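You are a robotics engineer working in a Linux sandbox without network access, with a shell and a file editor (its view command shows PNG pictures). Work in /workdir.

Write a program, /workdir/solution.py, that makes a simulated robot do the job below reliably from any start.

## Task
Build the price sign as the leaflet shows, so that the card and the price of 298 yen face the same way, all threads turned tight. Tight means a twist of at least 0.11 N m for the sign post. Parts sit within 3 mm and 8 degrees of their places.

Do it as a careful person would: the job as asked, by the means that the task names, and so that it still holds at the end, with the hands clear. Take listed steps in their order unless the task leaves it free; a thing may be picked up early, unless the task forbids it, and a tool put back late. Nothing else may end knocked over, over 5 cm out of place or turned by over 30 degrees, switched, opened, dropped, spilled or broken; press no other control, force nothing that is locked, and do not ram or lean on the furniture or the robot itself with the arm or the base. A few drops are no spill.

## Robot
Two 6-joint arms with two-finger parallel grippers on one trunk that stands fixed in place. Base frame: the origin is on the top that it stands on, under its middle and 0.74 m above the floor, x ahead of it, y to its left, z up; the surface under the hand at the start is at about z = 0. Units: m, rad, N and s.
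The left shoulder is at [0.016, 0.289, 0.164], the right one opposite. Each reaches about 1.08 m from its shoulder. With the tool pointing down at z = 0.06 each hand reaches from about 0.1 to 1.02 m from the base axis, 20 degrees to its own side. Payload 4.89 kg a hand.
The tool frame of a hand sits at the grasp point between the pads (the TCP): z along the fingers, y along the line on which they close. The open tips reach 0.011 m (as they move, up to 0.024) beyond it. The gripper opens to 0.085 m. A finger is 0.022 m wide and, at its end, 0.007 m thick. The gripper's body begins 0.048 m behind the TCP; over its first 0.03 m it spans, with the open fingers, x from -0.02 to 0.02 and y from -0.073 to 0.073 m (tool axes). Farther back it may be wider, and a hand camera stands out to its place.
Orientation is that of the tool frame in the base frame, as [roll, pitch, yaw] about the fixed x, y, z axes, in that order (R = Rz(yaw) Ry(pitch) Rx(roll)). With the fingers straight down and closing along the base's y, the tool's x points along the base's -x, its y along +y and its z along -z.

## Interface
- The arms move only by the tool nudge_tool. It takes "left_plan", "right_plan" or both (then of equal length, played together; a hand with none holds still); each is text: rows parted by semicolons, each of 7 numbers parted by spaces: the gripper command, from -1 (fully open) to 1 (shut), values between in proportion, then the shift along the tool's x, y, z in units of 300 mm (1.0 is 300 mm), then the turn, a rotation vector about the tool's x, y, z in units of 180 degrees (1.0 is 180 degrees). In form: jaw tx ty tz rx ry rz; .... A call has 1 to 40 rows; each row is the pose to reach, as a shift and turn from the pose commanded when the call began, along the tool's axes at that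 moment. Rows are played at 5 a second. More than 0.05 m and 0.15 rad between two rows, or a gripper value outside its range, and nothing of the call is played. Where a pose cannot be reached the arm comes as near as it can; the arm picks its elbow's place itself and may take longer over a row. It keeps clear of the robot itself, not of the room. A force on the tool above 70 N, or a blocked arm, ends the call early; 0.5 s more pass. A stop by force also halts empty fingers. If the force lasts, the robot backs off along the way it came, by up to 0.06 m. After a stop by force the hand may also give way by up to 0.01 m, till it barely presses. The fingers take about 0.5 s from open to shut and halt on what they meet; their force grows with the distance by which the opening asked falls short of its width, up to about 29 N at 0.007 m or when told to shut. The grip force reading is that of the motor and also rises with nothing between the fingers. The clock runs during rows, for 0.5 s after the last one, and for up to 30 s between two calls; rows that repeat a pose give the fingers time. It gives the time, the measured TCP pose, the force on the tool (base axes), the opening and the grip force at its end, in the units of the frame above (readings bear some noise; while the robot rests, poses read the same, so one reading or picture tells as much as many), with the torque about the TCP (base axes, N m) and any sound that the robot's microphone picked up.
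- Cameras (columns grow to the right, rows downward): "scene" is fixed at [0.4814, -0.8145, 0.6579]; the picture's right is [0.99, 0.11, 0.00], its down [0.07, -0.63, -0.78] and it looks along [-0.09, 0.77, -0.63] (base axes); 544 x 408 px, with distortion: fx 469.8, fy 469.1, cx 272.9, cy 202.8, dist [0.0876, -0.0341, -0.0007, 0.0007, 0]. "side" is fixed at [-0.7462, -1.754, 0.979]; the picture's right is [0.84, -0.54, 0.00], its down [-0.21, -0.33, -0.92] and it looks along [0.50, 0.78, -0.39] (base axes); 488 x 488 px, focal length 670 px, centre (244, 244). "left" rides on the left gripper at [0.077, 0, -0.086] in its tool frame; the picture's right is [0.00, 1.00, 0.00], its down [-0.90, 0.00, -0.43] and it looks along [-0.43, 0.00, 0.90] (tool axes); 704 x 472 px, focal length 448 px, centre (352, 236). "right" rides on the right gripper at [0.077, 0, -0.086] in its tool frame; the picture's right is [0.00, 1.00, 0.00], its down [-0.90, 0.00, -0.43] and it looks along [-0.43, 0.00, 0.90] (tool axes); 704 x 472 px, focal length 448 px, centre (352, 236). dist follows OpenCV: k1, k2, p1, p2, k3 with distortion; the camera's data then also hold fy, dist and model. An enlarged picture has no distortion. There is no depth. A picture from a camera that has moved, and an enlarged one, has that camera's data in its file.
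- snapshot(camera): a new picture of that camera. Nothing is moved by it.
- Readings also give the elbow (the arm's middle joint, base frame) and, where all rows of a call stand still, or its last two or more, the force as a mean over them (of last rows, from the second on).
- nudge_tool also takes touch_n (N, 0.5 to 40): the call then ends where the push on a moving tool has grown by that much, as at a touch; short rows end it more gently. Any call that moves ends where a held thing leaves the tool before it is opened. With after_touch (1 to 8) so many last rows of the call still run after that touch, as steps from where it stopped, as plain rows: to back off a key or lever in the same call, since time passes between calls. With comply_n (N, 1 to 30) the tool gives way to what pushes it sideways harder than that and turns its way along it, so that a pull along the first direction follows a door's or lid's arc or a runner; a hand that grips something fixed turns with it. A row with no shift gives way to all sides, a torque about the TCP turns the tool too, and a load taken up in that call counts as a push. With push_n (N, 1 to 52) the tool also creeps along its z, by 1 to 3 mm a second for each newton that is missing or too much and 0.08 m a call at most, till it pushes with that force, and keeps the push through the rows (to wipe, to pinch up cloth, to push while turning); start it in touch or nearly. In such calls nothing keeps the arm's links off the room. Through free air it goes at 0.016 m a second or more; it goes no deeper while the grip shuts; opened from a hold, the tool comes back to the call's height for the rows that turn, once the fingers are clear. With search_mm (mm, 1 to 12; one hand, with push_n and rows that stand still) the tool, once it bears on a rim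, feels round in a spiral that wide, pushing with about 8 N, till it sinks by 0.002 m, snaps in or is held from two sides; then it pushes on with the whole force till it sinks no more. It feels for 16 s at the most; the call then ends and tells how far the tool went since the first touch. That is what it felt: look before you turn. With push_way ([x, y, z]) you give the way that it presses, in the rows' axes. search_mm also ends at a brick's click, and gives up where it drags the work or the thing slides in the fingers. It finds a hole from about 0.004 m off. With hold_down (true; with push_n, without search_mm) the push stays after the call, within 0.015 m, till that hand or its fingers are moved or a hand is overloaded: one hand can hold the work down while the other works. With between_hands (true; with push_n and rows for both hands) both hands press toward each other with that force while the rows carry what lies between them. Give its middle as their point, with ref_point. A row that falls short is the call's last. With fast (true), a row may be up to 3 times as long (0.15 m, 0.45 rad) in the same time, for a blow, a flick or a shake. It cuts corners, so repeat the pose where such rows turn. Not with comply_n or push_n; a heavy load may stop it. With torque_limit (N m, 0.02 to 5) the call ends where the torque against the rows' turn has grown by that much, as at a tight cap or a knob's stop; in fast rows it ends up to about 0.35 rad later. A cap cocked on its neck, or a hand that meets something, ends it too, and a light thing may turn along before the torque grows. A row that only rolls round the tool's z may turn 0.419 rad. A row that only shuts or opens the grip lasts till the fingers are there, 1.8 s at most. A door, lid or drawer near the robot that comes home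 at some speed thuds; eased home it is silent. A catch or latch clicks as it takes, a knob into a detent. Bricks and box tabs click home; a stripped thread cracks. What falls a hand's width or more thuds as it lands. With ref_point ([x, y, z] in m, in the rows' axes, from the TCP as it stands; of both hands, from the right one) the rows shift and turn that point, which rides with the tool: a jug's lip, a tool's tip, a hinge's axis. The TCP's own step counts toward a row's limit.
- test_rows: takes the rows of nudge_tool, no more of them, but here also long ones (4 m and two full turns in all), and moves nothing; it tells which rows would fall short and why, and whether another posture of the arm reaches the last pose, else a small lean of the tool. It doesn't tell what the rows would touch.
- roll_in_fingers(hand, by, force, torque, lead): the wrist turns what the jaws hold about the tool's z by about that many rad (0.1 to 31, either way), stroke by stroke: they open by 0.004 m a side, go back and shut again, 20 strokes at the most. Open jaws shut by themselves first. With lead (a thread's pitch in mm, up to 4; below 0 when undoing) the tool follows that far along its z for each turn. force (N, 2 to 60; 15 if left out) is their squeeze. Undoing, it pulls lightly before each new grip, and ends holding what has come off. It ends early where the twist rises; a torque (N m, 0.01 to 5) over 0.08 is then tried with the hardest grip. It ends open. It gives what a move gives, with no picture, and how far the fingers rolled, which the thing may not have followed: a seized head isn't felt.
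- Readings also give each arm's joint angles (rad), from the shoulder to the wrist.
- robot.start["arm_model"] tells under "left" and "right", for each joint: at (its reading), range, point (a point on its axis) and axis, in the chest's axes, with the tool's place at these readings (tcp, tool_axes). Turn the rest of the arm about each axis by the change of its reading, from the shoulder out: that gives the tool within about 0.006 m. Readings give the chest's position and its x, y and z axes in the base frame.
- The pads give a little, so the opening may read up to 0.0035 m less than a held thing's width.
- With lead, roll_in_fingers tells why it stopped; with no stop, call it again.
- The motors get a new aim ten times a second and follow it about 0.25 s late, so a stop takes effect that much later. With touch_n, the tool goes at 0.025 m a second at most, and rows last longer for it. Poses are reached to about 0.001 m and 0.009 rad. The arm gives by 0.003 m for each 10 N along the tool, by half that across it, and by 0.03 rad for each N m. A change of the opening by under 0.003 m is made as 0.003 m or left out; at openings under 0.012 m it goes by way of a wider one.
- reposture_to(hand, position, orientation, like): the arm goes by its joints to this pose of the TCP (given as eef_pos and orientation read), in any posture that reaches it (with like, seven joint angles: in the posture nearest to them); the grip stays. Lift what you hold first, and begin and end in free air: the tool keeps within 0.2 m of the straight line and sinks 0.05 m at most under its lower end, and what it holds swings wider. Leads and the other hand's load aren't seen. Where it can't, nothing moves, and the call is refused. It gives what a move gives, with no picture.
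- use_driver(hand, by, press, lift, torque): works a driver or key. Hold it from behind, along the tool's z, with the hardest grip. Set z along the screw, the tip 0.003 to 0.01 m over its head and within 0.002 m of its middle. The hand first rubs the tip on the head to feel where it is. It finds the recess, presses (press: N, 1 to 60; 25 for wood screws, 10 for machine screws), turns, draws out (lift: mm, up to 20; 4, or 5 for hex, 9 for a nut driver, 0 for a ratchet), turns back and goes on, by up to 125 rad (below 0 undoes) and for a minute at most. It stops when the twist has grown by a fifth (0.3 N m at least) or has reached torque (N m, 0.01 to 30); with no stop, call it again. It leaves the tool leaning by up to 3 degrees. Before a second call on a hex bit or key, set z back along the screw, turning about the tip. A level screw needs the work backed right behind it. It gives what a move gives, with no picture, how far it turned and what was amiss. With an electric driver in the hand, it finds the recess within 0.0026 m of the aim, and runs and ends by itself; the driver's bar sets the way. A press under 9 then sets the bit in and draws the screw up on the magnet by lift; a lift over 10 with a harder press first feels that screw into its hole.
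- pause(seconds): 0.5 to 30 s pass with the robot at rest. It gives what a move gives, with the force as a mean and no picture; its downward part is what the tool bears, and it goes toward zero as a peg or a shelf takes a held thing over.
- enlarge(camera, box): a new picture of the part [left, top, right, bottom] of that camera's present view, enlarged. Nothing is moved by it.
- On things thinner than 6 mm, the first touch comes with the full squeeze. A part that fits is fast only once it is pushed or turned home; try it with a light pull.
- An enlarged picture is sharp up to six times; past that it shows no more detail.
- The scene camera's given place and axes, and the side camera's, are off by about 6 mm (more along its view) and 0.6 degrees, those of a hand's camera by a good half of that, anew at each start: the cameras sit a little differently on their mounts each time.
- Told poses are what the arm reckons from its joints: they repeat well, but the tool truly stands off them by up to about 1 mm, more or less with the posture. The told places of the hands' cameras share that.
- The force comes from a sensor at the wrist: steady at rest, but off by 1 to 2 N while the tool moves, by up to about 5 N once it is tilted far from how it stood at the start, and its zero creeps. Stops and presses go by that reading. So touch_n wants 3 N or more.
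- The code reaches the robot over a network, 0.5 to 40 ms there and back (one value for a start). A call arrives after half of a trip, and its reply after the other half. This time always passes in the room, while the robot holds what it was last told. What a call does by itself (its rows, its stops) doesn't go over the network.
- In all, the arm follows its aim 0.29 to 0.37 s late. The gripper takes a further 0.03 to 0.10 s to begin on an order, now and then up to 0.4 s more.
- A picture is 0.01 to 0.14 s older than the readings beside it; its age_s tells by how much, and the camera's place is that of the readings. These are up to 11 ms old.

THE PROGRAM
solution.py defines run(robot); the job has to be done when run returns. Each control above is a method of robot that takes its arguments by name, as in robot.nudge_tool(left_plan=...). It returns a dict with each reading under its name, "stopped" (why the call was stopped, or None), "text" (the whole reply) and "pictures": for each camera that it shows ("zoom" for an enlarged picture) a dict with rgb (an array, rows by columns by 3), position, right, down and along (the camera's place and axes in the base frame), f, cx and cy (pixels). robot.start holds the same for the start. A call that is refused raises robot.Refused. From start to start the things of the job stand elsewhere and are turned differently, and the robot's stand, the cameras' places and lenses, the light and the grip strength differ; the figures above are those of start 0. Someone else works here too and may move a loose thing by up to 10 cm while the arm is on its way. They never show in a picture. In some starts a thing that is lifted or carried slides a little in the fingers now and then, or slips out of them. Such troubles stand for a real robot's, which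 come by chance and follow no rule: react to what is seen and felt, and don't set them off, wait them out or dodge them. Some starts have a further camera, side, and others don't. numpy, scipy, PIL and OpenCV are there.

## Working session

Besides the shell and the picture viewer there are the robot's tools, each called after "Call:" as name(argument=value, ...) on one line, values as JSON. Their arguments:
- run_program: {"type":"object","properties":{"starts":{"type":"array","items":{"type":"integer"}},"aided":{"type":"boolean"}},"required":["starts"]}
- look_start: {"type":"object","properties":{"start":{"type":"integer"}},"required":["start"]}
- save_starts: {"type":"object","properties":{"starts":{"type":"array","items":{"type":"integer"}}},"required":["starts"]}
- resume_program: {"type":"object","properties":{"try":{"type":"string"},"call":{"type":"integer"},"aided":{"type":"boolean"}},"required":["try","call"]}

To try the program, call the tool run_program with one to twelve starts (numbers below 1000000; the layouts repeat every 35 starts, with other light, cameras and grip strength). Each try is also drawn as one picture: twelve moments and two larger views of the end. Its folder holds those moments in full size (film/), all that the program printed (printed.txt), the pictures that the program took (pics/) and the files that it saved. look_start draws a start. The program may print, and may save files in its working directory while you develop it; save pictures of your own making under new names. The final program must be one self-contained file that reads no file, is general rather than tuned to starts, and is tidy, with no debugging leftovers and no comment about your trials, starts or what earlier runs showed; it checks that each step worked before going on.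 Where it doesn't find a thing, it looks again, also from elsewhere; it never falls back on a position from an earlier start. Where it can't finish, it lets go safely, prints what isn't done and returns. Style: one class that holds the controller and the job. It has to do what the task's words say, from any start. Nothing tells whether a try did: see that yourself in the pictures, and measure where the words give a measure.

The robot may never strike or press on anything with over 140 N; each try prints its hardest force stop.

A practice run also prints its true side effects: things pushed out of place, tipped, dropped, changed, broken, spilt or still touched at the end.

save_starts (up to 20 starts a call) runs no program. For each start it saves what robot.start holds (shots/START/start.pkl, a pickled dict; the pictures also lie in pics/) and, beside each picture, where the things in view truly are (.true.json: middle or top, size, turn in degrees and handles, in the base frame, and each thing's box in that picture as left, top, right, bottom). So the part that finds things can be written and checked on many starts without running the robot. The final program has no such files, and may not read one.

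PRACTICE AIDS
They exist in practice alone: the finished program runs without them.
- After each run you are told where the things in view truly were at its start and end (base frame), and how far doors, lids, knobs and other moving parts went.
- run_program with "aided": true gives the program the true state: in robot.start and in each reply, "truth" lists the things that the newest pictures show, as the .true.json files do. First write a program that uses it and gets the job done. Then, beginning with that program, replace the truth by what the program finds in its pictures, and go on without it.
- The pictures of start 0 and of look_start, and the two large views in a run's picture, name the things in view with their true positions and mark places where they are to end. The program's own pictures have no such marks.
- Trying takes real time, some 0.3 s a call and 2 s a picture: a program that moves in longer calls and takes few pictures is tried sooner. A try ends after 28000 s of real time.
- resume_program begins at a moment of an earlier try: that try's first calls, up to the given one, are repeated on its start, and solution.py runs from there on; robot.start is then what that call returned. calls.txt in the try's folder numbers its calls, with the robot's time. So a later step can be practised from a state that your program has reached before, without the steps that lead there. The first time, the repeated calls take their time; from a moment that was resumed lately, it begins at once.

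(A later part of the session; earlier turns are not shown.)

Call:
run_program(starts=[1,4,5,6,7,8,9,10,11,12], aided=true)

```text
start 1: the program ran to its end; ended at 466 s after 256 calls; force stops 0; side effects: none; picture: runs/016_start1/film.png
truly, at the start (base frame, m): spacer tube middle [0.141, -0.2, 0.026], turned -151.0 degrees; red end cap middle [0.122, 0.128, 0.013], turned 9.0 degrees; spacer tube middle [0.187, 0.076, 0.026], turned -74.0 degrees; red end cap middle [0.381, -0.367, 0.013], turned -15.0 degrees; black price rail middle [0.015, 0.214, 0.011], turned 72.0 degrees; red card rail middle [0.207, -0.197, 0.011], turned -89.0 degrees; eight tile middle [0.249, 0.43, 0.034], turned -102.0 degrees; two tile middle [0.238, 0.381, 0.034], turned -102.0 degrees; nine tile middle [0.228, 0.332, 0.034], turned -102.0 degrees; croquette card middle [0.502, 0.392, 0.051], turned -92.0 degrees; orange offer flag middle [0.349, -0.306, 0.033], turned 156.0 degrees; sign post middle [0.34, -0.088, 0.088], turned 83.0 degrees; sign post middle [0.33, -0.167, 0.088], turned 83.0 degrees; price sign leaflet middle [0.531, -0.1, 0.133], turned -88.0 degrees; card rack middle [0.503, 0.392, 0.01], turned -92.0 degrees; peg block middle [0.335, -0.127, 0.012], turned -97.0 degrees
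truly, at the end (base frame, m): spacer tube middle [0.141, -0.201, 0.026], turned -141.0 degrees; red end cap middle [0.123, 0.129, 0.013], turned 10.0 degrees; spacer tube middle [0.187, 0.077, 0.026], turned -74.0 degrees; red end cap middle [0.38, -0.367, 0.013], turned -15.0 degrees; black price rail middle [0.53, -0.509, 0.011], turned 82.0 degrees; red card rail middle [0.207, -0.197, 0.011], turned -89.0 degrees; yen tile middle [0.27, 0.528, 0.034], turned -102.0 degrees; eight tile middle [0.249, 0.43, 0.034], turned -102.0 degrees; two tile middle [0.239, 0.381, 0.034], turned -102.0 degrees; nine tile middle [0.228, 0.332, 0.034], turned -102.0 degrees; croquette card middle [0.5, 0.392, 0.051], turned -92.0 degrees; orange offer flag middle [0.349, -0.306, 0.033], turned 156.0 degrees; sign post middle [0.34, -0.088, 0.088], turned 85.0 degrees; sign post middle [0.33, -0.166, 0.088], turned 83.0 degrees; peg block middle [0.335, -0.127, 0.012], turned -97.0 degrees; price sign leaflet middle [0.531, -0.1, 0.133], turned -88.0 degrees

start 4: the program ran to its end; ended at 449 s after 251 calls; force stops 0; side effects: none; picture: runs/016_start4/film.png
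truly, at the start (base frame, m): spacer tube middle [0.15, -0.054, 0.026], turned -14.0 degrees; red end cap middle [0.304, -0.169, 0.013], turned -166.0 degrees; spacer tube middle [0.355, -0.321, 0.026], turned 109.0 degrees; red end cap middle [0.46, 0.009, 0.013], turned -157.0 degrees; black price rail middle [0.099, 0.203, 0.011], turned 32.0 degrees; red card rail middle [0.249, -0.024, 0.011], turned -92.0 degrees; yen tile middle [0.233, 0.542, 0.034], turned -75.0 degrees; eight tile middle [0.259, 0.445, 0.034], turned -75.0 degrees; two tile middle [0.273, 0.397, 0.034], turned -75.0 degrees; nine tile middle [0.286, 0.349, 0.034], turned -75.0 degrees; croquette card middle [0.431, 0.412, 0.051], turned -123.0 degrees; orange offer flag middle [0.327, -0.112, 0.033], turned -37.0 degrees; sign post middle [0.442, -0.126, 0.088], turned 92.0 degrees; sign post middle [0.444, -0.206, 0.088], turned 92.0 degrees; price sign leaflet middle [0.62, -0.037, 0.133], turned -98.0 degrees; sign foot middle [0.36, 0.11, 0.011], turned -90.0 degrees
truly, at the end (base frame, m): spacer tube middle [0.15, -0.054, 0.026], turned -15.0 degrees; red end cap middle [0.304, -0.169, 0.013], turned -166.0 degrees; spacer tube middle [0.355, -0.321, 0.026], turned 109.0 degrees; red end cap middle [0.437, -0.042, 0.013], turned -157.0 degrees; black price rail middle [0.099, 0.203, 0.011], turned 32.0 degrees; red card rail middle [0.249, -0.025, 0.011], turned -92.0 degrees; yen tile middle [0.232, 0.542, 0.034], turned -75.0 degrees; eight tile middle [0.259, 0.446, 0.034], turned -75.0 degrees; two tile middle [0.518, 0.529, 0.003], turned -56.0 degrees; nine tile middle [0.285, 0.349, 0.034], turned -75.0 degrees; croquette card middle [0.503, 0.486, 0.022], turned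 -115.0 degrees; orange offer flag middle [0.327, -0.111, 0.033], turned -37.0 degrees; sign post middle [0.442, -0.126, 0.088], turned 92.0 degrees; sign post middle [0.444, -0.207, 0.088], turned 92.0 degrees; peg block middle [0.443, -0.166, 0.012], turned -88.0 degrees; sign foot middle [0.36, 0.11, 0.011], turned -90.0 degrees

start 5: the program ran to its end; ended at 439 s after 243 calls; force stops 0; side effects: none; picture: runs/016_start5/film.png
truly, at the start (base frame, m): spacer tube middle [0.505, -0.38, 0.026], turned 22.0 degrees; red end cap middle [0.498, -0.083, 0.013], turned 99.0 degrees; spacer tube middle [0.433, -0.386, 0.026], turned -163.0 degrees; red end cap middle [0.466, -0.237, 0.013], turned -168.0 degrees; black price rail middle [0.194, 0.495, 0.011], turned 108.0 degrees; red card rail middle [0.19, -0.031, 0.011], turned 52.0 degrees; yen tile middle [0.315, 0.487, 0.034], turned -82.0 degrees; eight tile middle [0.328, 0.388, 0.034], turned -82.0 degrees; two tile middle [0.335, 0.338, 0.034], turned -82.0 degrees; nine tile middle [0.341, 0.289, 0.034], turned -82.0 degrees; croquette card middle [0.541, 0.297, 0.051], turned -83.0 degrees; orange offer flag middle [0.132, -0.178, 0.033], turned 10.0 degrees; sign post middle [0.379, -0.073, 0.088], turned 88.0 degrees; sign post middle [0.376, -0.153, 0.088], turned 88.0 degrees; price sign leaflet middle [0.632, -0.066, 0.133], turned -88.0 degrees; card rack middle [0.542, 0.298, 0.01], turned -83.0 degrees
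truly, at the end (base frame, m): spacer tube middle [0.505, -0.381, 0.026], turned 22.0 degrees; red end cap middle [0.498, -0.083, 0.013], turned 99.0 degrees; spacer tube middle [0.434, -0.386, 0.026], turned -163.0 degrees; red end cap middle [0.467, -0.237, 0.013], turned -168.0 degrees; black price rail middle [0.194, 0.494, 0.011], turned 108.0 degrees; red card rail middle [0.189, -0.031, 0.011], turned 52.0 degrees; yen tile middle [0.316, 0.488, 0.034], turned -82.0 degrees; eight tile middle [0.329, 0.388, 0.034], turned -82.0 degrees; two tile middle [0.336, 0.339, 0.034], turned -82.0 degrees; nine tile middle [0.343, 0.289, 0.034], turned -82.0 degrees; croquette card middle [0.538, 0.298, 0.051], turned -83.0 degrees; orange offer flag middle [0.132, -0.179, 0.033], turned 10.0 degrees; sign post middle [0.379, -0.073, 0.088], turned 88.0 degrees; sign post middle [0.375, -0.153, 0.088], turned 88.0 degrees; peg block middle [0.377, -0.113, 0.012], turned -92.0 degrees; sign foot middle [0.36, 0.11, 0.011], turned -90.0 degrees

start 6: the program ran to its end; ended at 454 s after 256 calls; force stops 0; side effects: none; picture: runs/016_start6/film.png
truly, at the start (base frame, m): spacer tube middle [0.306, -0.256, 0.026], turned 98.0 degrees; red end cap middle [0.439, -0.278, 0.013], turned -179.0 degrees; spacer tube middle [0.371, -0.331, 0.026], turned -123.0 degrees; red end cap middle [0.294, -0.094, 0.013], turned -112.0 degrees; black price rail middle [0.241, 0.335, 0.011], turned -87.0 degrees; red card rail middle [0.445, 0.189, 0.011], turned -86.0 degrees; yen tile middle [0.35, 0.526, 0.034], turned -92.0 degrees; eight tile middle [0.346, 0.426, 0.034], turned -92.0 degrees; two tile middle [0.344, 0.376, 0.034], turned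 -92.0 degrees; nine tile middle [0.342, 0.326, 0.034], turned -92.0 degrees; croquette card middle [0.436, 0.429, 0.051], turned -87.0 degrees; orange offer flag middle [0.294, -0.323, 0.033], turned -50.0 degrees; sign post middle [0.414, -0.134, 0.088], turned 114.0 degrees; sign post middle [0.446, -0.207, 0.088], turned 114.0 degrees; price sign leaflet middle [0.639, -0.103, 0.133], turned -87.0 degrees; peg block middle [0.43, -0.171, 0.012], turned -66.0 degrees
truly, at the end (base frame, m): spacer tube middle [0.306, -0.256, 0.026], turned 98.0 degrees; red end cap middle [0.439, -0.278, 0.013], turned -178.0 degrees; spacer tube middle [0.371, -0.332, 0.026], turned -123.0 degrees; red end cap middle [0.294, -0.095, 0.013], turned -112.0 degrees; black price rail middle [0.241, 0.335, 0.011], turned -86.0 degrees; red card rail middle [0.444, 0.19, 0.011], turned -86.0 degrees; yen tile middle [0.349, 0.526, 0.034], turned -92.0 degrees; eight tile middle [0.345, 0.426, 0.034], turned -92.0 degrees; two tile middle [0.343, 0.376, 0.034], turned -92.0 degrees; nine tile middle [0.342, 0.326, 0.034], turned -92.0 degrees; croquette card middle [0.435, 0.43, 0.051], turned -87.0 degrees; orange offer flag middle [0.294, -0.324, 0.033], turned -50.0 degrees; sign post middle [0.414, -0.134, 0.088], turned 114.0 degrees; sign post middle [0.445, -0.208, 0.088], turned 114.0 degrees; peg block middle [0.43, -0.171, 0.012], turned -66.0 degrees; tasting cup middle [0.262, -0.68, 0.025], turned 90.0 degrees

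start 7: the program ran to its end; ended at 300 s after 172 calls; force stops 0; side effects: none; picture: runs/016_start7/film.png
truly, at the start (base frame, m): spacer tube middle [0.363, -0.203, 0.026], turned -61.0 degrees; red end cap middle [0.451, -0.025, 0.013], turned 47.0 degrees; spacer tube middle [0.129, -0.288, 0.026], turned -130.0 degrees; red end cap middle [0.321, -0.277, 0.013], turned -124.0 degrees; black price rail middle [0.196, 0.087, 0.011], turned -108.0 degrees; red card rail middle [0.266, -0.103, 0.011], turned -176.0 degrees; yen tile middle [0.289, 0.55, 0.034], turned -80.0 degrees; eight tile middle [0.307, 0.451, 0.034], turned -80.0 degrees; two tile middle [0.315, 0.402, 0.034], turned -80.0 degrees; nine tile middle [0.324, 0.353, 0.034], turned -80.0 degrees; croquette card middle [0.471, 0.398, 0.051], turned -62.0 degrees; orange offer flag middle [0.393, -0.278, 0.033], turned 17.0 degrees; sign post middle [0.433, -0.124, 0.088], turned 95.0 degrees; sign post middle [0.44, -0.204, 0.088], turned 95.0 degrees; price sign leaflet middle [0.628, -0.065, 0.133], turned -94.0 degrees; peg block middle [0.437, -0.164, 0.012], turned -85.0 degrees
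truly, at the end (base frame, m): spacer tube middle [0.363, -0.204, 0.026], turned -61.0 degrees; red end cap middle [0.451, -0.025, 0.013], turned 47.0 degrees; spacer tube middle [0.129, -0.288, 0.026], turned -130.0 degrees; red end cap middle [0.321, -0.277, 0.013], turned -124.0 degrees; black price rail middle [0.196, 0.088, 0.011], turned -108.0 degrees; red card rail middle [0.266, -0.103, 0.011], turned -176.0 degrees; yen tile middle [0.289, 0.55, 0.034], turned -80.0 degrees; eight tile middle [0.307, 0.452, 0.034], turned -80.0 degrees; two tile middle [0.316, 0.402, 0.034], turned -80.0 degrees; nine tile middle [0.324, 0.353, 0.034], turned -80.0 degrees; croquette card middle [0.471, 0.398, 0.051], turned -62.0 degrees; orange offer flag middle [0.393, -0.278, 0.033], turned 17.0 degrees; sign post middle [0.432, -0.123, 0.088], turned 95.0 degrees; sign post middle [0.44, -0.202, 0.088], turned 96.0 degrees; peg block middle [0.436, -0.162, 0.012], turned -85.0 degrees; clay teapot middle [0.193, -0.807, 0.032], turned 0.0 degrees

start 8: the program ran to its end; ended at 426 s after 235 calls; force stops 0; side effects: none; picture: runs/016_start8/film.png
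truly, at the start (base frame, m): spacer tube middle [0.158, -0.006, 0.026], turned -173.0 degrees; red end cap middle [0.407, -0.383, 0.013], turned -31.0 degrees; spacer tube middle [0.241, -0.074, 0.026], turned 1.0 degrees; red end cap middle [0.313, -0.376, 0.013], turned 92.0 degrees; black price rail middle [0.16, 0.229, 0.011], turned -125.0 degrees; red card rail middle [0.117, -0.236, 0.011], turned 110.0 degrees; yen tile middle [0.3, 0.394, 0.034], turned -82.0 degrees; eight tile middle [0.314, 0.295, 0.034], turned -82.0 degrees; two tile middle [0.321, 0.245, 0.034], turned -82.0 degrees; nine tile middle [0.328, 0.196, 0.034], turned -82.0 degrees; croquette card middle [0.491, 0.17, 0.051], turned -70.0 degrees; orange offer flag middle [0.239, -0.293, 0.033], turned -149.0 degrees; sign post middle [0.382, -0.213, 0.088], turned 104.0 degrees; sign post middle [0.401, -0.291, 0.088], turned 104.0 degrees; price sign leaflet middle [0.623, -0.175, 0.133], turned -81.0 degrees; card rack middle [0.492, 0.17, 0.01], turned -70.0 degrees
truly, at the end (base frame, m): spacer tube middle [0.158, -0.005, 0.026], turned -173.0 degrees; red end cap middle [0.407, -0.383, 0.013], turned -31.0 degrees; spacer tube middle [0.241, -0.074, 0.026], turned 1.0 degrees; red end cap middle [0.313, -0.376, 0.013], turned 92.0 degrees; black price rail middle [0.16, 0.23, 0.011], turned -125.0 degrees; red card rail middle [0.117, -0.236, 0.011], turned 110.0 degrees; yen tile middle [0.3, 0.394, 0.034], turned -82.0 degrees; eight tile middle [0.315, 0.294, 0.034], turned -82.0 degrees; two tile middle [0.322, 0.246, 0.034], turned -82.0 degrees; nine tile middle [0.522, -0.5, 0.028], turned -82.0 degrees; croquette card middle [0.493, 0.171, 0.051], turned -70.0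 degrees; orange offer flag middle [0.24, -0.293, 0.033], turned -149.0 degrees; sign post middle [0.381, -0.213, 0.088], turned 104.0 degrees; sign post middle [0.4, -0.291, 0.088], turned 104.0 degrees; peg block middle [0.391, -0.252, 0.012], turned -76.0 degrees; sign foot middle [0.36, 0.01, 0.011], turned -90.0 degrees

start 9: the program ran to its end; ended at 443 s after 253 calls; force stops 0; side effects: none; picture: runs/016_start9/film.png
truly, at the start (base frame, m): spacer tube middle [0.202, -0.014, 0.026], turned 139.0 degrees; red end cap middle [0.315, -0.358, 0.013], turned 141.0 degrees; spacer tube middle [0.192, 0.098, 0.026], turned 144.0 degrees; red end cap middle [0.252, -0.319, 0.013], turned 135.0 degrees; black price rail middle [0.163, 0.254, 0.011], turned 74.0 degrees; red card rail middle [0.27, -0.062, 0.011], turned -88.0 degrees; yen tile middle [0.302, 0.479, 0.034], turned -83.0 degrees; eight tile middle [0.314, 0.38, 0.034], turned -83.0 degrees; two tile middle [0.32, 0.33, 0.034], turned -83.0 degrees; nine tile middle [0.327, 0.281, 0.034], turned -83.0 degrees; croquette card middle [0.517, 0.216, 0.051], turned -124.0 degrees; orange offer flag middle [0.368, -0.391, 0.033], turned -65.0 degrees; sign post middle [0.395, -0.176, 0.088], turned 71.0 degrees; sign post middle [0.368, -0.251, 0.088], turned 71.0 degrees; price sign leaflet middle [0.586, -0.178, 0.133], turned -94.0 degrees; peg block middle [0.381, -0.213, 0.012], turned -109.0 degrees
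truly, at the end (base frame, m): spacer tube middle [0.202, -0.015, 0.026], turned 139.0 degrees; red end cap middle [0.315, -0.358, 0.013], turned 141.0 degrees; spacer tube middle [0.192, 0.098, 0.026], turned 144.0 degrees; red end cap middle [0.253, -0.319, 0.013], turned 135.0 degrees; black price rail middle [0.162, 0.254, 0.011], turned 74.0 degrees; red card rail middle [0.27, -0.062, 0.011], turned -88.0 degrees; yen tile middle [0.302, 0.479, 0.034], turned -83.0 degrees; eight tile middle [0.314, 0.38, 0.034], turned -83.0 degrees; two tile middle [0.319, 0.331, 0.034], turned -83.0 degrees; nine tile middle [0.326, 0.281, 0.034], turned -83.0 degrees; croquette card middle [0.517, 0.216, 0.051], turned -124.0 degrees; orange offer flag middle [0.369, -0.393, 0.033], turned -57.0 degrees; sign post middle [0.394, -0.176, 0.088], turned 71.0 degrees; sign post middle [0.368, -0.252, 0.088], turned 70.0 degrees; peg block middle [0.382, -0.214, 0.012], turned -109.0 degrees; price sign leaflet middle [0.586, -0.178, 0.133], turned -94.0 degrees

start 10: the program ran to its end; ended at 462 s after 260 calls; force stops 0; side effects: none; picture: runs/016_start10/film.png
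truly, at the start (base frame, m): spacer tube middle [0.4, -0.409, 0.026], turned -91.0 degrees; red end cap middle [0.147, -0.206, 0.013], turned -91.0 degrees; spacer tube middle [0.492, -0.477, 0.026], turned 24.0 degrees; red end cap middle [0.506, -0.272, 0.013], turned 16.0 degrees; black price rail middle [0.459, -0.054, 0.011], turned -83.0 degrees; red card rail middle [0.171, -0.094, 0.011], turned 31.0 degrees; yen tile middle [0.303, 0.29, 0.034], turned -98.0 degrees; eight tile middle [0.289, 0.191, 0.034], turned -98.0 degrees; two tile middle [0.282, 0.142, 0.034], turned -98.0 degrees; nine tile middle [0.275, 0.092, 0.034], turned -98.0 degrees; croquette card middle [0.488, 0.193, 0.051], turned -100.0 degrees; orange offer flag middle [0.33, -0.6, 0.033], turned 0.0 degrees; sign post middle [0.301, -0.354, 0.088], turned 92.0 degrees; sign post middle [0.304, -0.434, 0.088], turned 92.0 degrees; card rack middle [0.489, 0.192, 0.01], turned -100.0 degrees; price sign leaflet middle [0.643, -0.203, 0.133], turned -91.0 degrees
truly, at the end (base frame, m): spacer tube middle [0.4, -0.409, 0.026], turned -100.0 degrees; red end cap middle [0.146, -0.206, 0.013], turned -91.0 degrees; spacer tube middle [0.491, -0.477, 0.026], turned 24.0 degrees; red end cap middle [0.506, -0.272, 0.013], turned 16.0 degrees; black price rail middle [0.457, -0.113, 0.011], turned -83.0 degrees; red card rail middle [0.171, -0.095, 0.011], turned 32.0 degrees; yen tile middle [0.303, 0.291, 0.034], turned -98.0 degrees; eight tile middle [0.288, 0.192, 0.034], turned -98.0 degrees; two tile middle [0.281, 0.142, 0.034], turned -98.0 degrees; nine tile middle [0.274, 0.093, 0.034], turned -98.0 degrees; croquette card middle [0.488, 0.193, 0.051], turned -100.0 degrees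; orange offer flag middle [0.02, -0.106, 0.007], turned -158.0 degrees; sign post middle [0.3, -0.354, 0.088], turned 92.0 degrees; sign post middle [0.303, -0.434, 0.088], turned 92.0 degrees; sign foot middle [0.36, -0.09, 0.011], turned -90.0 degrees; five tile middle [0.295, 0.241, 0.034], turned -98.0 degrees

start 11: the program ran to its end; ended at 445 s after 247 calls; force stops 0; side effects: none; picture: runs/016_start11/film.png
truly, at the start (base frame, m): spacer tube middle [0.463, -0.297, 0.026], turned 2.0 degrees; red end cap middle [0.354, -0.223, 0.013], turned -172.0 degrees; spacer tube middle [0.336, -0.296, 0.026], turned 31.0 degrees; red end cap middle [0.253, -0.346, 0.013], turned 51.0 degrees; black price rail middle [0.245, -0.009, 0.011], turned 72.0 degrees; red card rail middle [0.084, -0.2, 0.011], turned 12.0 degrees; yen tile middle [0.235, 0.368, 0.034], turned -93.0 degrees; eight tile middle [0.229, 0.268, 0.034], turned -93.0 degrees; two tile middle [0.226, 0.218, 0.034], turned -93.0 degrees; nine tile middle [0.224, 0.168, 0.034], turned -93.0 degrees; croquette card middle [0.516, 0.294, 0.051], turned -102.0 degrees; orange offer flag middle [0.134, -0.304, 0.033], turned 51.0 degrees; sign post middle [0.481, -0.121, 0.088], turned 87.0 degrees; sign post middle [0.477, -0.2, 0.088], turned 87.0 degrees; card rack middle [0.517, 0.294, 0.01], turned -102.0 degrees; price sign leaflet middle [0.646, -0.112, 0.133], turned -88.0 degrees
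truly, at the end (base frame, m): spacer tube middle [0.462, -0.298, 0.026], turned 1.0 degrees; red end cap middle [0.353, -0.224, 0.013], turned -171.0 degrees; spacer tube middle [0.335, -0.296, 0.026], turned 31.0 degrees; red end cap middle [0.255, -0.346, 0.013], turned 51.0 degrees; black price rail middle [0.245, -0.009, 0.011], turned 72.0 degrees; red card rail middle [0.084, -0.201, 0.011], turned 12.0 degrees; yen tile middle [0.236, 0.368, 0.034], turned -93.0 degrees; eight tile middle [0.23, 0.269, 0.034], turned -94.0 degrees; two tile middle [0.226, 0.218, 0.034], turned -94.0 degrees; nine tile middle [0.223, 0.169, 0.034], turned -94.0 degrees; croquette card middle [0.517, 0.294, 0.051], turned -102.0 degrees; orange offer flag middle [0.134, -0.305, 0.033], turned 51.0 degrees; sign post middle [0.481, -0.121, 0.088], turned 87.0 degrees; sign post middle [0.476, -0.2, 0.088], turned 87.0 degrees; peg block middle [0.479, -0.161, 0.012], turned -93.0 degrees; sign foot middle [0.36, 0.01, 0.011], turned -90.0 degrees

start 12: the program ran to its end; ended at 375 s after 218 calls; force stops 1, the hardest at 70 N; side effects: none; picture: runs/016_start12/film.png
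truly, at the start (base frame, m): spacer tube middle [0.346, -0.322, 0.026], turned -18.0 degrees; red end cap middle [0.152, -0.267, 0.013], turned -3.0 degrees; spacer tube middle [0.386, -0.165, 0.026], turned 23.0 degrees; red end cap middle [0.447, -0.363, 0.013], turned 4.0 degrees; black price rail middle [0.269, -0.105, 0.011], turned 98.0 degrees; red card rail middle [0.165, -0.009, 0.011], turned -82.0 degrees; yen tile middle [0.303, 0.412, 0.034], turned -85.0 degrees; eight tile middle [0.312, 0.312, 0.034], turned -85.0 degrees; two tile middle [0.316, 0.262, 0.034], turned -85.0 degrees; nine tile middle [0.32, 0.213, 0.034], turned -85.0 degrees; croquette card middle [0.432, 0.298, 0.051], turned -103.0 degrees; orange offer flag middle [0.454, -0.472, 0.033], turned 6.0 degrees; sign post middle [0.471, -0.189, 0.088], turned 92.0 degrees; sign post middle [0.473, -0.269, 0.088], turned 92.0 degrees; price sign leaflet middle [0.64, -0.259, 0.133], turned -84.0 degrees; peg block middle [0.472, -0.229, 0.012], turned -88.0 degrees
truly, at the end (base frame, m): spacer tube middle [0.346, -0.322, 0.026], turned -17.0 degrees; red end cap middle [0.152, -0.266, 0.013], turned -2.0 degrees; spacer tube middle [0.386, -0.164, 0.026], turned 23.0 degrees; red end cap middle [0.447, -0.363, 0.013], turned 4.0 degrees; black price rail middle [0.261, -0.201, 0.011], turned 97.0 degrees; red card rail middle [0.161, -0.011, 0.011], turned -86.0 degrees; yen tile middle [0.521, 0.523, 0.028], turned -84.0 degrees; eight tile middle [0.314, 0.313, 0.034], turned -84.0 degrees; two tile middle [0.319, 0.263, 0.034], turned -84.0 degrees; nine tile middle [0.324, 0.213, 0.034], turned -84.0 degrees; croquette card middle [0.432, 0.298, 0.051], turned -103.0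 degrees; orange offer flag middle [0.454, -0.472, 0.033], turned 6.0 degrees; sign post middle [0.471, -0.189, 0.088], turned 92.0 degrees; sign post middle [0.473, -0.27, 0.088], turned 98.0 degrees; peg block middle [0.472, -0.229, 0.012], turned -88.0 degrees; sign foot middle [0.36, 0.01, 0.011], turned -90.0 degrees
```

```bash
cd /workdir; for d in $(ls -d runs/016*); do echo $d $(grep -c ' grasp ' $d/log.txt) grasps, grip $(grep -m1 '  hold' $d/log.txt | cut -d' ' -f6); grep 'SLID\|TROUBLE\|MOVED\|FAIL\|NOT SEEN' $d/log.txt | cut -c1-260 | sed 's/the right arm did not get there//; s/the left arm did not get there//; s/stopped in row//' ; done
```

```text
runs/016_start1 16 grasps, grip 40.7
102   SLID black rail held toolframe mm [-0. -0.  0.] tilt 8 w 0.0168
108   SLID black rail held toolframe mm [-1. -0.  3.] tilt 22 w 0.0168
193   TROUBLE tile 8 take the tile 8 is not between the fingers tool [0.25  0.434 0.089] was [0.249 0.429 0.006] now ([0.249, 0.429, 0.034], 0)
203   TROUBLE tile 8 take the tile 8 is not between the fingers tool [0.25  0.434 0.089] was [0.249 0.429 0.006] now ([0.249, 0.429, 0.034], 0)
229   SLID tile yen held toolframe mm [0. 0. 5.] tilt 0 w 0.0049
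329   TROUBLE cap take the left arm finds no way there tool [ 0.207 -0.197  0.077] was [0.122 0.128 0.   ] now ([0.122, 0.128, 0.013], 0)
350   SLID cap held toolframe mm [-0.  0. -3.] tilt 0 w 0.022
354   SLID cap held toolframe mm [ 1.  0. -3.] tilt 0 w 0.022
425   SLID card held toolframe mm [1. 0. 4.] tilt 0 w 0.0038
430   SLID card held toolframe mm [0. 0. 3.] tilt 0 w 0.0038
runs/016_start10 16 grasps, grip 37.9
104 MOVED black rail [ 0.459 -0.054  0.   ] -> [ 0.457 -0.113  0.   ] 0 tilt 0
163   TROUBLE tile 9 take  ( 6 (right hand): the held thing left the tool; t tool [0.275 0.093 0.093] was [0.275 0.093 0.006] now ([0.274, 0.093, 0.034], 1)
449   SLID flag held toolframe mm [ 0.  1. 26.] tilt 1 w 0.004
458   TROUBLE flag carry  ( 2 (right hand): the held thing left the tool; t tool [0.331 0.031 0.33 ] was [ 0.33 -0.6   0.  ] now ([0.02, -0.106, 0.007], 98)
runs/016_start11 14 grasps, grip 30.7
runs/016_start12 14 grasps, grip 33.4
98 MOVED black rail [ 0.269 -0.105  0.   ] -> [ 0.261 -0.201  0.   ] -1 tilt 0
154 MOVED tile 9 [0.32  0.213 0.006] -> [0.323 0.213 0.006] 0 tilt 0
226   SLID tile yen held toolframe mm [-0.  0.  2.] tilt 0 w 0.0048
231   SLID tile yen held toolframe mm [-0.  0.  7.] tilt 0 w 0.0048
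312   TROUBLE red rail carry  ( 6 (left hand): the held thing left the tool; the tool [ 0.167 -0.008  0.153] was [ 0.165 -0.009  0.   ] now ([0.16, -0.011, 0.011], 0)
371   TROUBLE cap take  (out of reach) tool [ 0.151 -0.266  0.078] was [ 0.447 -0.363  0.   ] now ([0.447, -0.363, 0.013], 0)
374 FAIL <run_path>.Trouble:  (out of reach) ['build', 'take', 'approach', 'park', 'travel', 'follow', 'run', 'build', 'go', 'follow']
runs/016_start4 15 grasps, grip 36.9
147   SLID tile 2 held toolframe mm [ 0. -1.  5.] tilt 0 w 0.0048
178   SLID tile 9 held toolframe mm [0. 0. 3.] tilt 0 w 0.0048
208   SLID tile 8 held toolframe mm [-2.  0.  3.] tilt 2 w 0.0048
213   SLID tile 8 held toolframe mm [-1.  0.  3.] tilt 2 w 0.0048
364 MOVED cap [0.46  0.009 0.   ] -> [ 0.436 -0.042  0.   ] 0 tilt 0
413   SLID card held toolframe mm [-0. -0. 10.] tilt 0 w 0.0041
runs/016_start5 14 grasps, grip 31.7
runs/016_start6 16 grasps, grip 32.1
103   TROUBLE black rail carry the right arm finds no way there tool [0.242 0.33  0.057] was [0.241 0.335 0.   ] now ([0.242, 0.335, 0.04], 0)
runs/016_start7 10 grasps, grip 36.4
297   TROUBLE red rail take  (out of reach) tool [ 0.145 -0.268  0.095] was [ 0.266 -0.103  0.   ] now ([0.266, -0.103, 0.011], 0)
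300 FAIL <run_path>.Trouble:  (out of reach) ['build', 'take', 'approach', 'park', 'travel', 'follow', 'run', 'build', 'go', 'follow']
runs/016_start8 15 grasps, grip 41.8
162   SLID tile 9 held toolframe mm [-1.  0.  5.] tilt 0 w 0.0048
166   SLID tile 9 held toolframe mm [-0.  0.  5.] tilt 0 w 0.0048
325   TROUBLE cap take the left arm finds no way there tool [ 0.117 -0.236  0.078] was [ 0.407 -0.383  0.   ] now ([0.407, -0.383, 0.013], 0)
331   TROUBLE cap take the left arm finds no way there tool [ 0.117 -0.236  0.168] was [ 0.407 -0.383  0.   ] now ([0.407, -0.383, 0.013], 0)
runs/016_start9 15 grasps, grip 43.7
413   TROUBLE flag carry  ( 5 (right hand): the held thing left the tool; t tool [ 0.368 -0.391  0.171] was [ 0.368 -0.391  0.   ] now ([0.369, -0.393, 0.033], 0)
```

```bash
cd /workdir; ls; ls dev runs; wc -l dev/*.py; cat dev/mk.sh; cat dev/p1_head.py dev/p1_parts.py dev/p2_init.py
```

```text
dev
pics
runs
shots
solution.py
start0
dev:
ba.pkl
ba.py
base0.py
chk_rows.py
dry.py
exp1.py
exp2.py
exp3.py
exp_base.py
fing.py
foot.pkl
kin.py
leaf.png
m1.png
m2.png
mk.sh
mont.py
p1_head.py
p1_parts.py
p2_arm.py
p2_init.py
p3_plan.py
p5_job.py
scenes0.png
scenes1.png
scenes2.png
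t0.py
truth.py
x_carry.py
x_rail.py
x_truth.py

runs:
003_start0
004_start0
005_start0
006_start0
006_start1
006_start2
007_start0
008_start0
009_start0
010_start0
011_start0
012_start0
012_start1
013_start0
013_start1
013_start2
013_start3
014_start1
015_start1
016_start1
016_start10
016_start11
016_start12
016_start4
016_start5
016_start6
016_start7
016_start8
016_start9
   87 dev/ba.py
   41 dev/base0.py
   15 dev/chk_rows.py
   32 dev/dry.py
   38 dev/exp1.py
   24 dev/exp2.py
   46 dev/exp3.py
   48 dev/exp_base.py
   71 dev/fing.py
   19 dev/kin.py
   16 dev/mont.py
   90 dev/p1_head.py
   39 dev/p1_parts.py
  168 dev/p2_arm.py
   11 dev/p2_init.py
  182 dev/p3_plan.py
  134 dev/p5_job.py
    1 dev/t0.py
   17 dev/truth.py
   43 dev/x_carry.py
   11 dev/x_rail.py
  101 dev/x_truth.py
 1234 total
#!/bin/bash
cd /workdir/dev; cat p1_head.py p1_parts.py p2_init.py p2_arm.py p3_plan.py p5_job.py "$@" > ../solution.py; python3 -c "import ast;ast.parse(open('/workdir/solution.py').read())"
"""Builds the price sign of the leaflet with two arms and their hand cameras.

Poses are 4 x 4 matrices. A part's frame has its origin in the middle of its underside, z up, x along its
length (the way its print is read) and its printed face toward -y. The sign's frame is that of its foot.
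"""
from itertools import product
from types import SimpleNamespace as Record

import cv2
import numpy as np
from scipy.ndimage import gaussian_filter1d, map_coordinates
from scipy.spatial.transform import Rotation

HANDS = ("left", "right")
OTHER = {"left": "right", "right": "left"}
MIRROR = {"left": np.array([1.0, -1.0, 1.0]), "right": np.ones(3)}
UP = np.array([0.0, 0.0, 1.0])
DOWN = np.diag([-1.0, 1.0, -1.0, 1.0])
FULL_OPENING = 0.0852
FINGER_BEADS = 14

# The right arm; the left one is its mirror image.
ARM_BASE = np.array([0.06, -0.42, 0.164])
UPPER_ARM, FOREARM, WRIST_LINK, WRIST_OFFSET, HAND_LENGTH = 0.425, 0.392, 0.1, 0.134, 0.242
CAMERA_PLACE, CAMERA_TILT = np.array([0.077, 0.0, -0.086]), 0.4447


def shift(x=0.0, y=0.0, z=0.0):
    pose = np.eye(4)
    pose[:3, 3] = x, y, z
    return pose


def turn(x=0.0, y=0.0, z=0.0):
    pose = np.eye(4)
    pose[:3, :3] = Rotation.from_rotvec([x, y, z]).as_matrix()
    return pose


def flat(x, y, z=0.0, yaw=0.0):
    return shift(x, y, z) @ turn(z=yaw)


def moved(pose, points):
    return np.asarray(points) @ pose[:3, :3].T + pose[:3, 3]


def inverse(pose):
    return np.linalg.inv(pose)


def rotation_vector(pose):
    return Rotation.from_matrix(pose[:3, :3]).as_rotvec()


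def heading(pose):
    return np.arctan2(pose[1, 0], pose[0, 0])


def wrapped(angle, period=2 * np.pi):
    return (angle + period / 2) % period - period / 2


def apart(a, b):
    """Level distance between the origins of two poses."""
    return np.hypot(*(a[:2, 3] - b[:2, 3]))


def unit(v):
    return v / np.maximum(np.linalg.norm(v, axis=-1, keepdims=True), 1e-12)


def beads(a, b, radius, count):
    """Spheres (x, y, z, radius) on the line from a to b."""
    centres = np.linspace(a, b, count)
    return np.c_[centres, np.full(count, radius)]


def box(length, width, bottom, top, x=0.0, y=0.0):
    """A solid: its middle, its half sizes and whether it is round."""
    return x, y, (bottom + top) / 2, length / 2, width / 2, (top - bottom) / 2, 0


def drum(diameter, bottom, top, x=0.0):
    return x, 0, (bottom + top) / 2, diameter / 2, diameter / 2, (top - bottom) / 2, 1


TRUNK = np.vstack([beads([0, 0, 0.01], [0, 0, 0.04], 0.047, 2), beads([-0.1, 0, 0.09], [0.04, 0, 0.09], 0.035, 5),
                   beads([0.02, 0, 0.1], [-0.22, 0, 0.8], 0.028, 22)])

STUDS = (-0.105, 0.105)
RAIL = [box(0.21, 0.017, 0, 0.022), *(drum(0.025, 0, 0.022, x) for x in STUDS)]
SHAPES = {kind: np.array(solids) for kind, solids in {
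    "foot": [box(0.26, 0.09, 0, 0.01), *(drum(0.008, 0.01, 0.021, x) for x in STUDS)],
    "post": [drum(0.022, 0, 0.04), drum(0.01, 0.04, 0.151)],
    "black rail": RAIL,
    "red rail": RAIL,
    "tile": [box(0.036, 0.005, 0, 0.056)],
    "tube": [drum(0.022, 0, 0.052)],
    "cap": [drum(0.022, 0, 0.026)],
    "card": [box(0.17, 0.004, 0, 0.09)],
    "flag": [box(0.044, 0.018, 0, 0.02), box(0.058, 0.004, 0.02, 0.065)],
    "peg block": [box(0.15, 0.06, 0, 0.012)],
    "tile rack": [box(0.26, 0.044, 0, 0.02)],
    "card rack": [box(0.2, 0.06, 0, 0.02)],
    "leaflet": [box(0.42, 0.19 - y, 0, 0.023 + y * 1.45, y=0.095 + y / 2) for y in np.arange(12) * 0.0152],
}.items()}

# How a part is taken: the height of the pinch, its width there, the opening for it, the places along it (the best
# first), and the turns after which it looks the same.
ROUND = np.arange(12) * np.pi / 6
GRIPS = {kind: Record(height=height, width=width, opening=opening, places=places, turns=turns)
         for kind, (height, width, opening, places, turns) in {
    "post": (0.119, 0.01, 0.032, (0,), ROUND),
    "black rail": (0.016, 0.017, 0.036, (0, -0.04, 0.04, -0.07, 0.07), (0, np.pi)),
    "red rail": (0.016, 0.017, 0.036, (0, -0.04, 0.04, -0.07, 0.07), (0, np.pi)),
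    "tile": (0.045, 0.005, 0.022, (0,), (0,)),
    "tube": (0.038, 0.022, 0.042, (0,), ROUND),
    "cap": (0.016, 0.022, 0.042, (0,), ROUND),
    "card": (0.076, 0.004, 0.026, (0,), (0,)),
    "flag": (0.046, 0.004, 0.026, (0, -0.012, 0.012), (0, np.pi)),
}.items()}
PINCH_DEPTH = 0.012
TILTS = np.radians([0, 12, -12, 24, -24, 36, -36, 45, -45, 54, -54, 63, -63])
PARKS = (-0.9, -1.5)


class Trouble(Exception):
    """A step did not work out."""


class SignBuilder:
    def __init__(self, robot):
        self.robot, self.reading = robot, robot.start
        self.aim = {hand: self.tool(hand) for hand in HANDS}
        self.jaw = dict.fromkeys(HANDS, -1.0)
        self.held = dict.fromkeys(HANDS)
        self.busy = "right"
        self.things, self.sign = [], None
```

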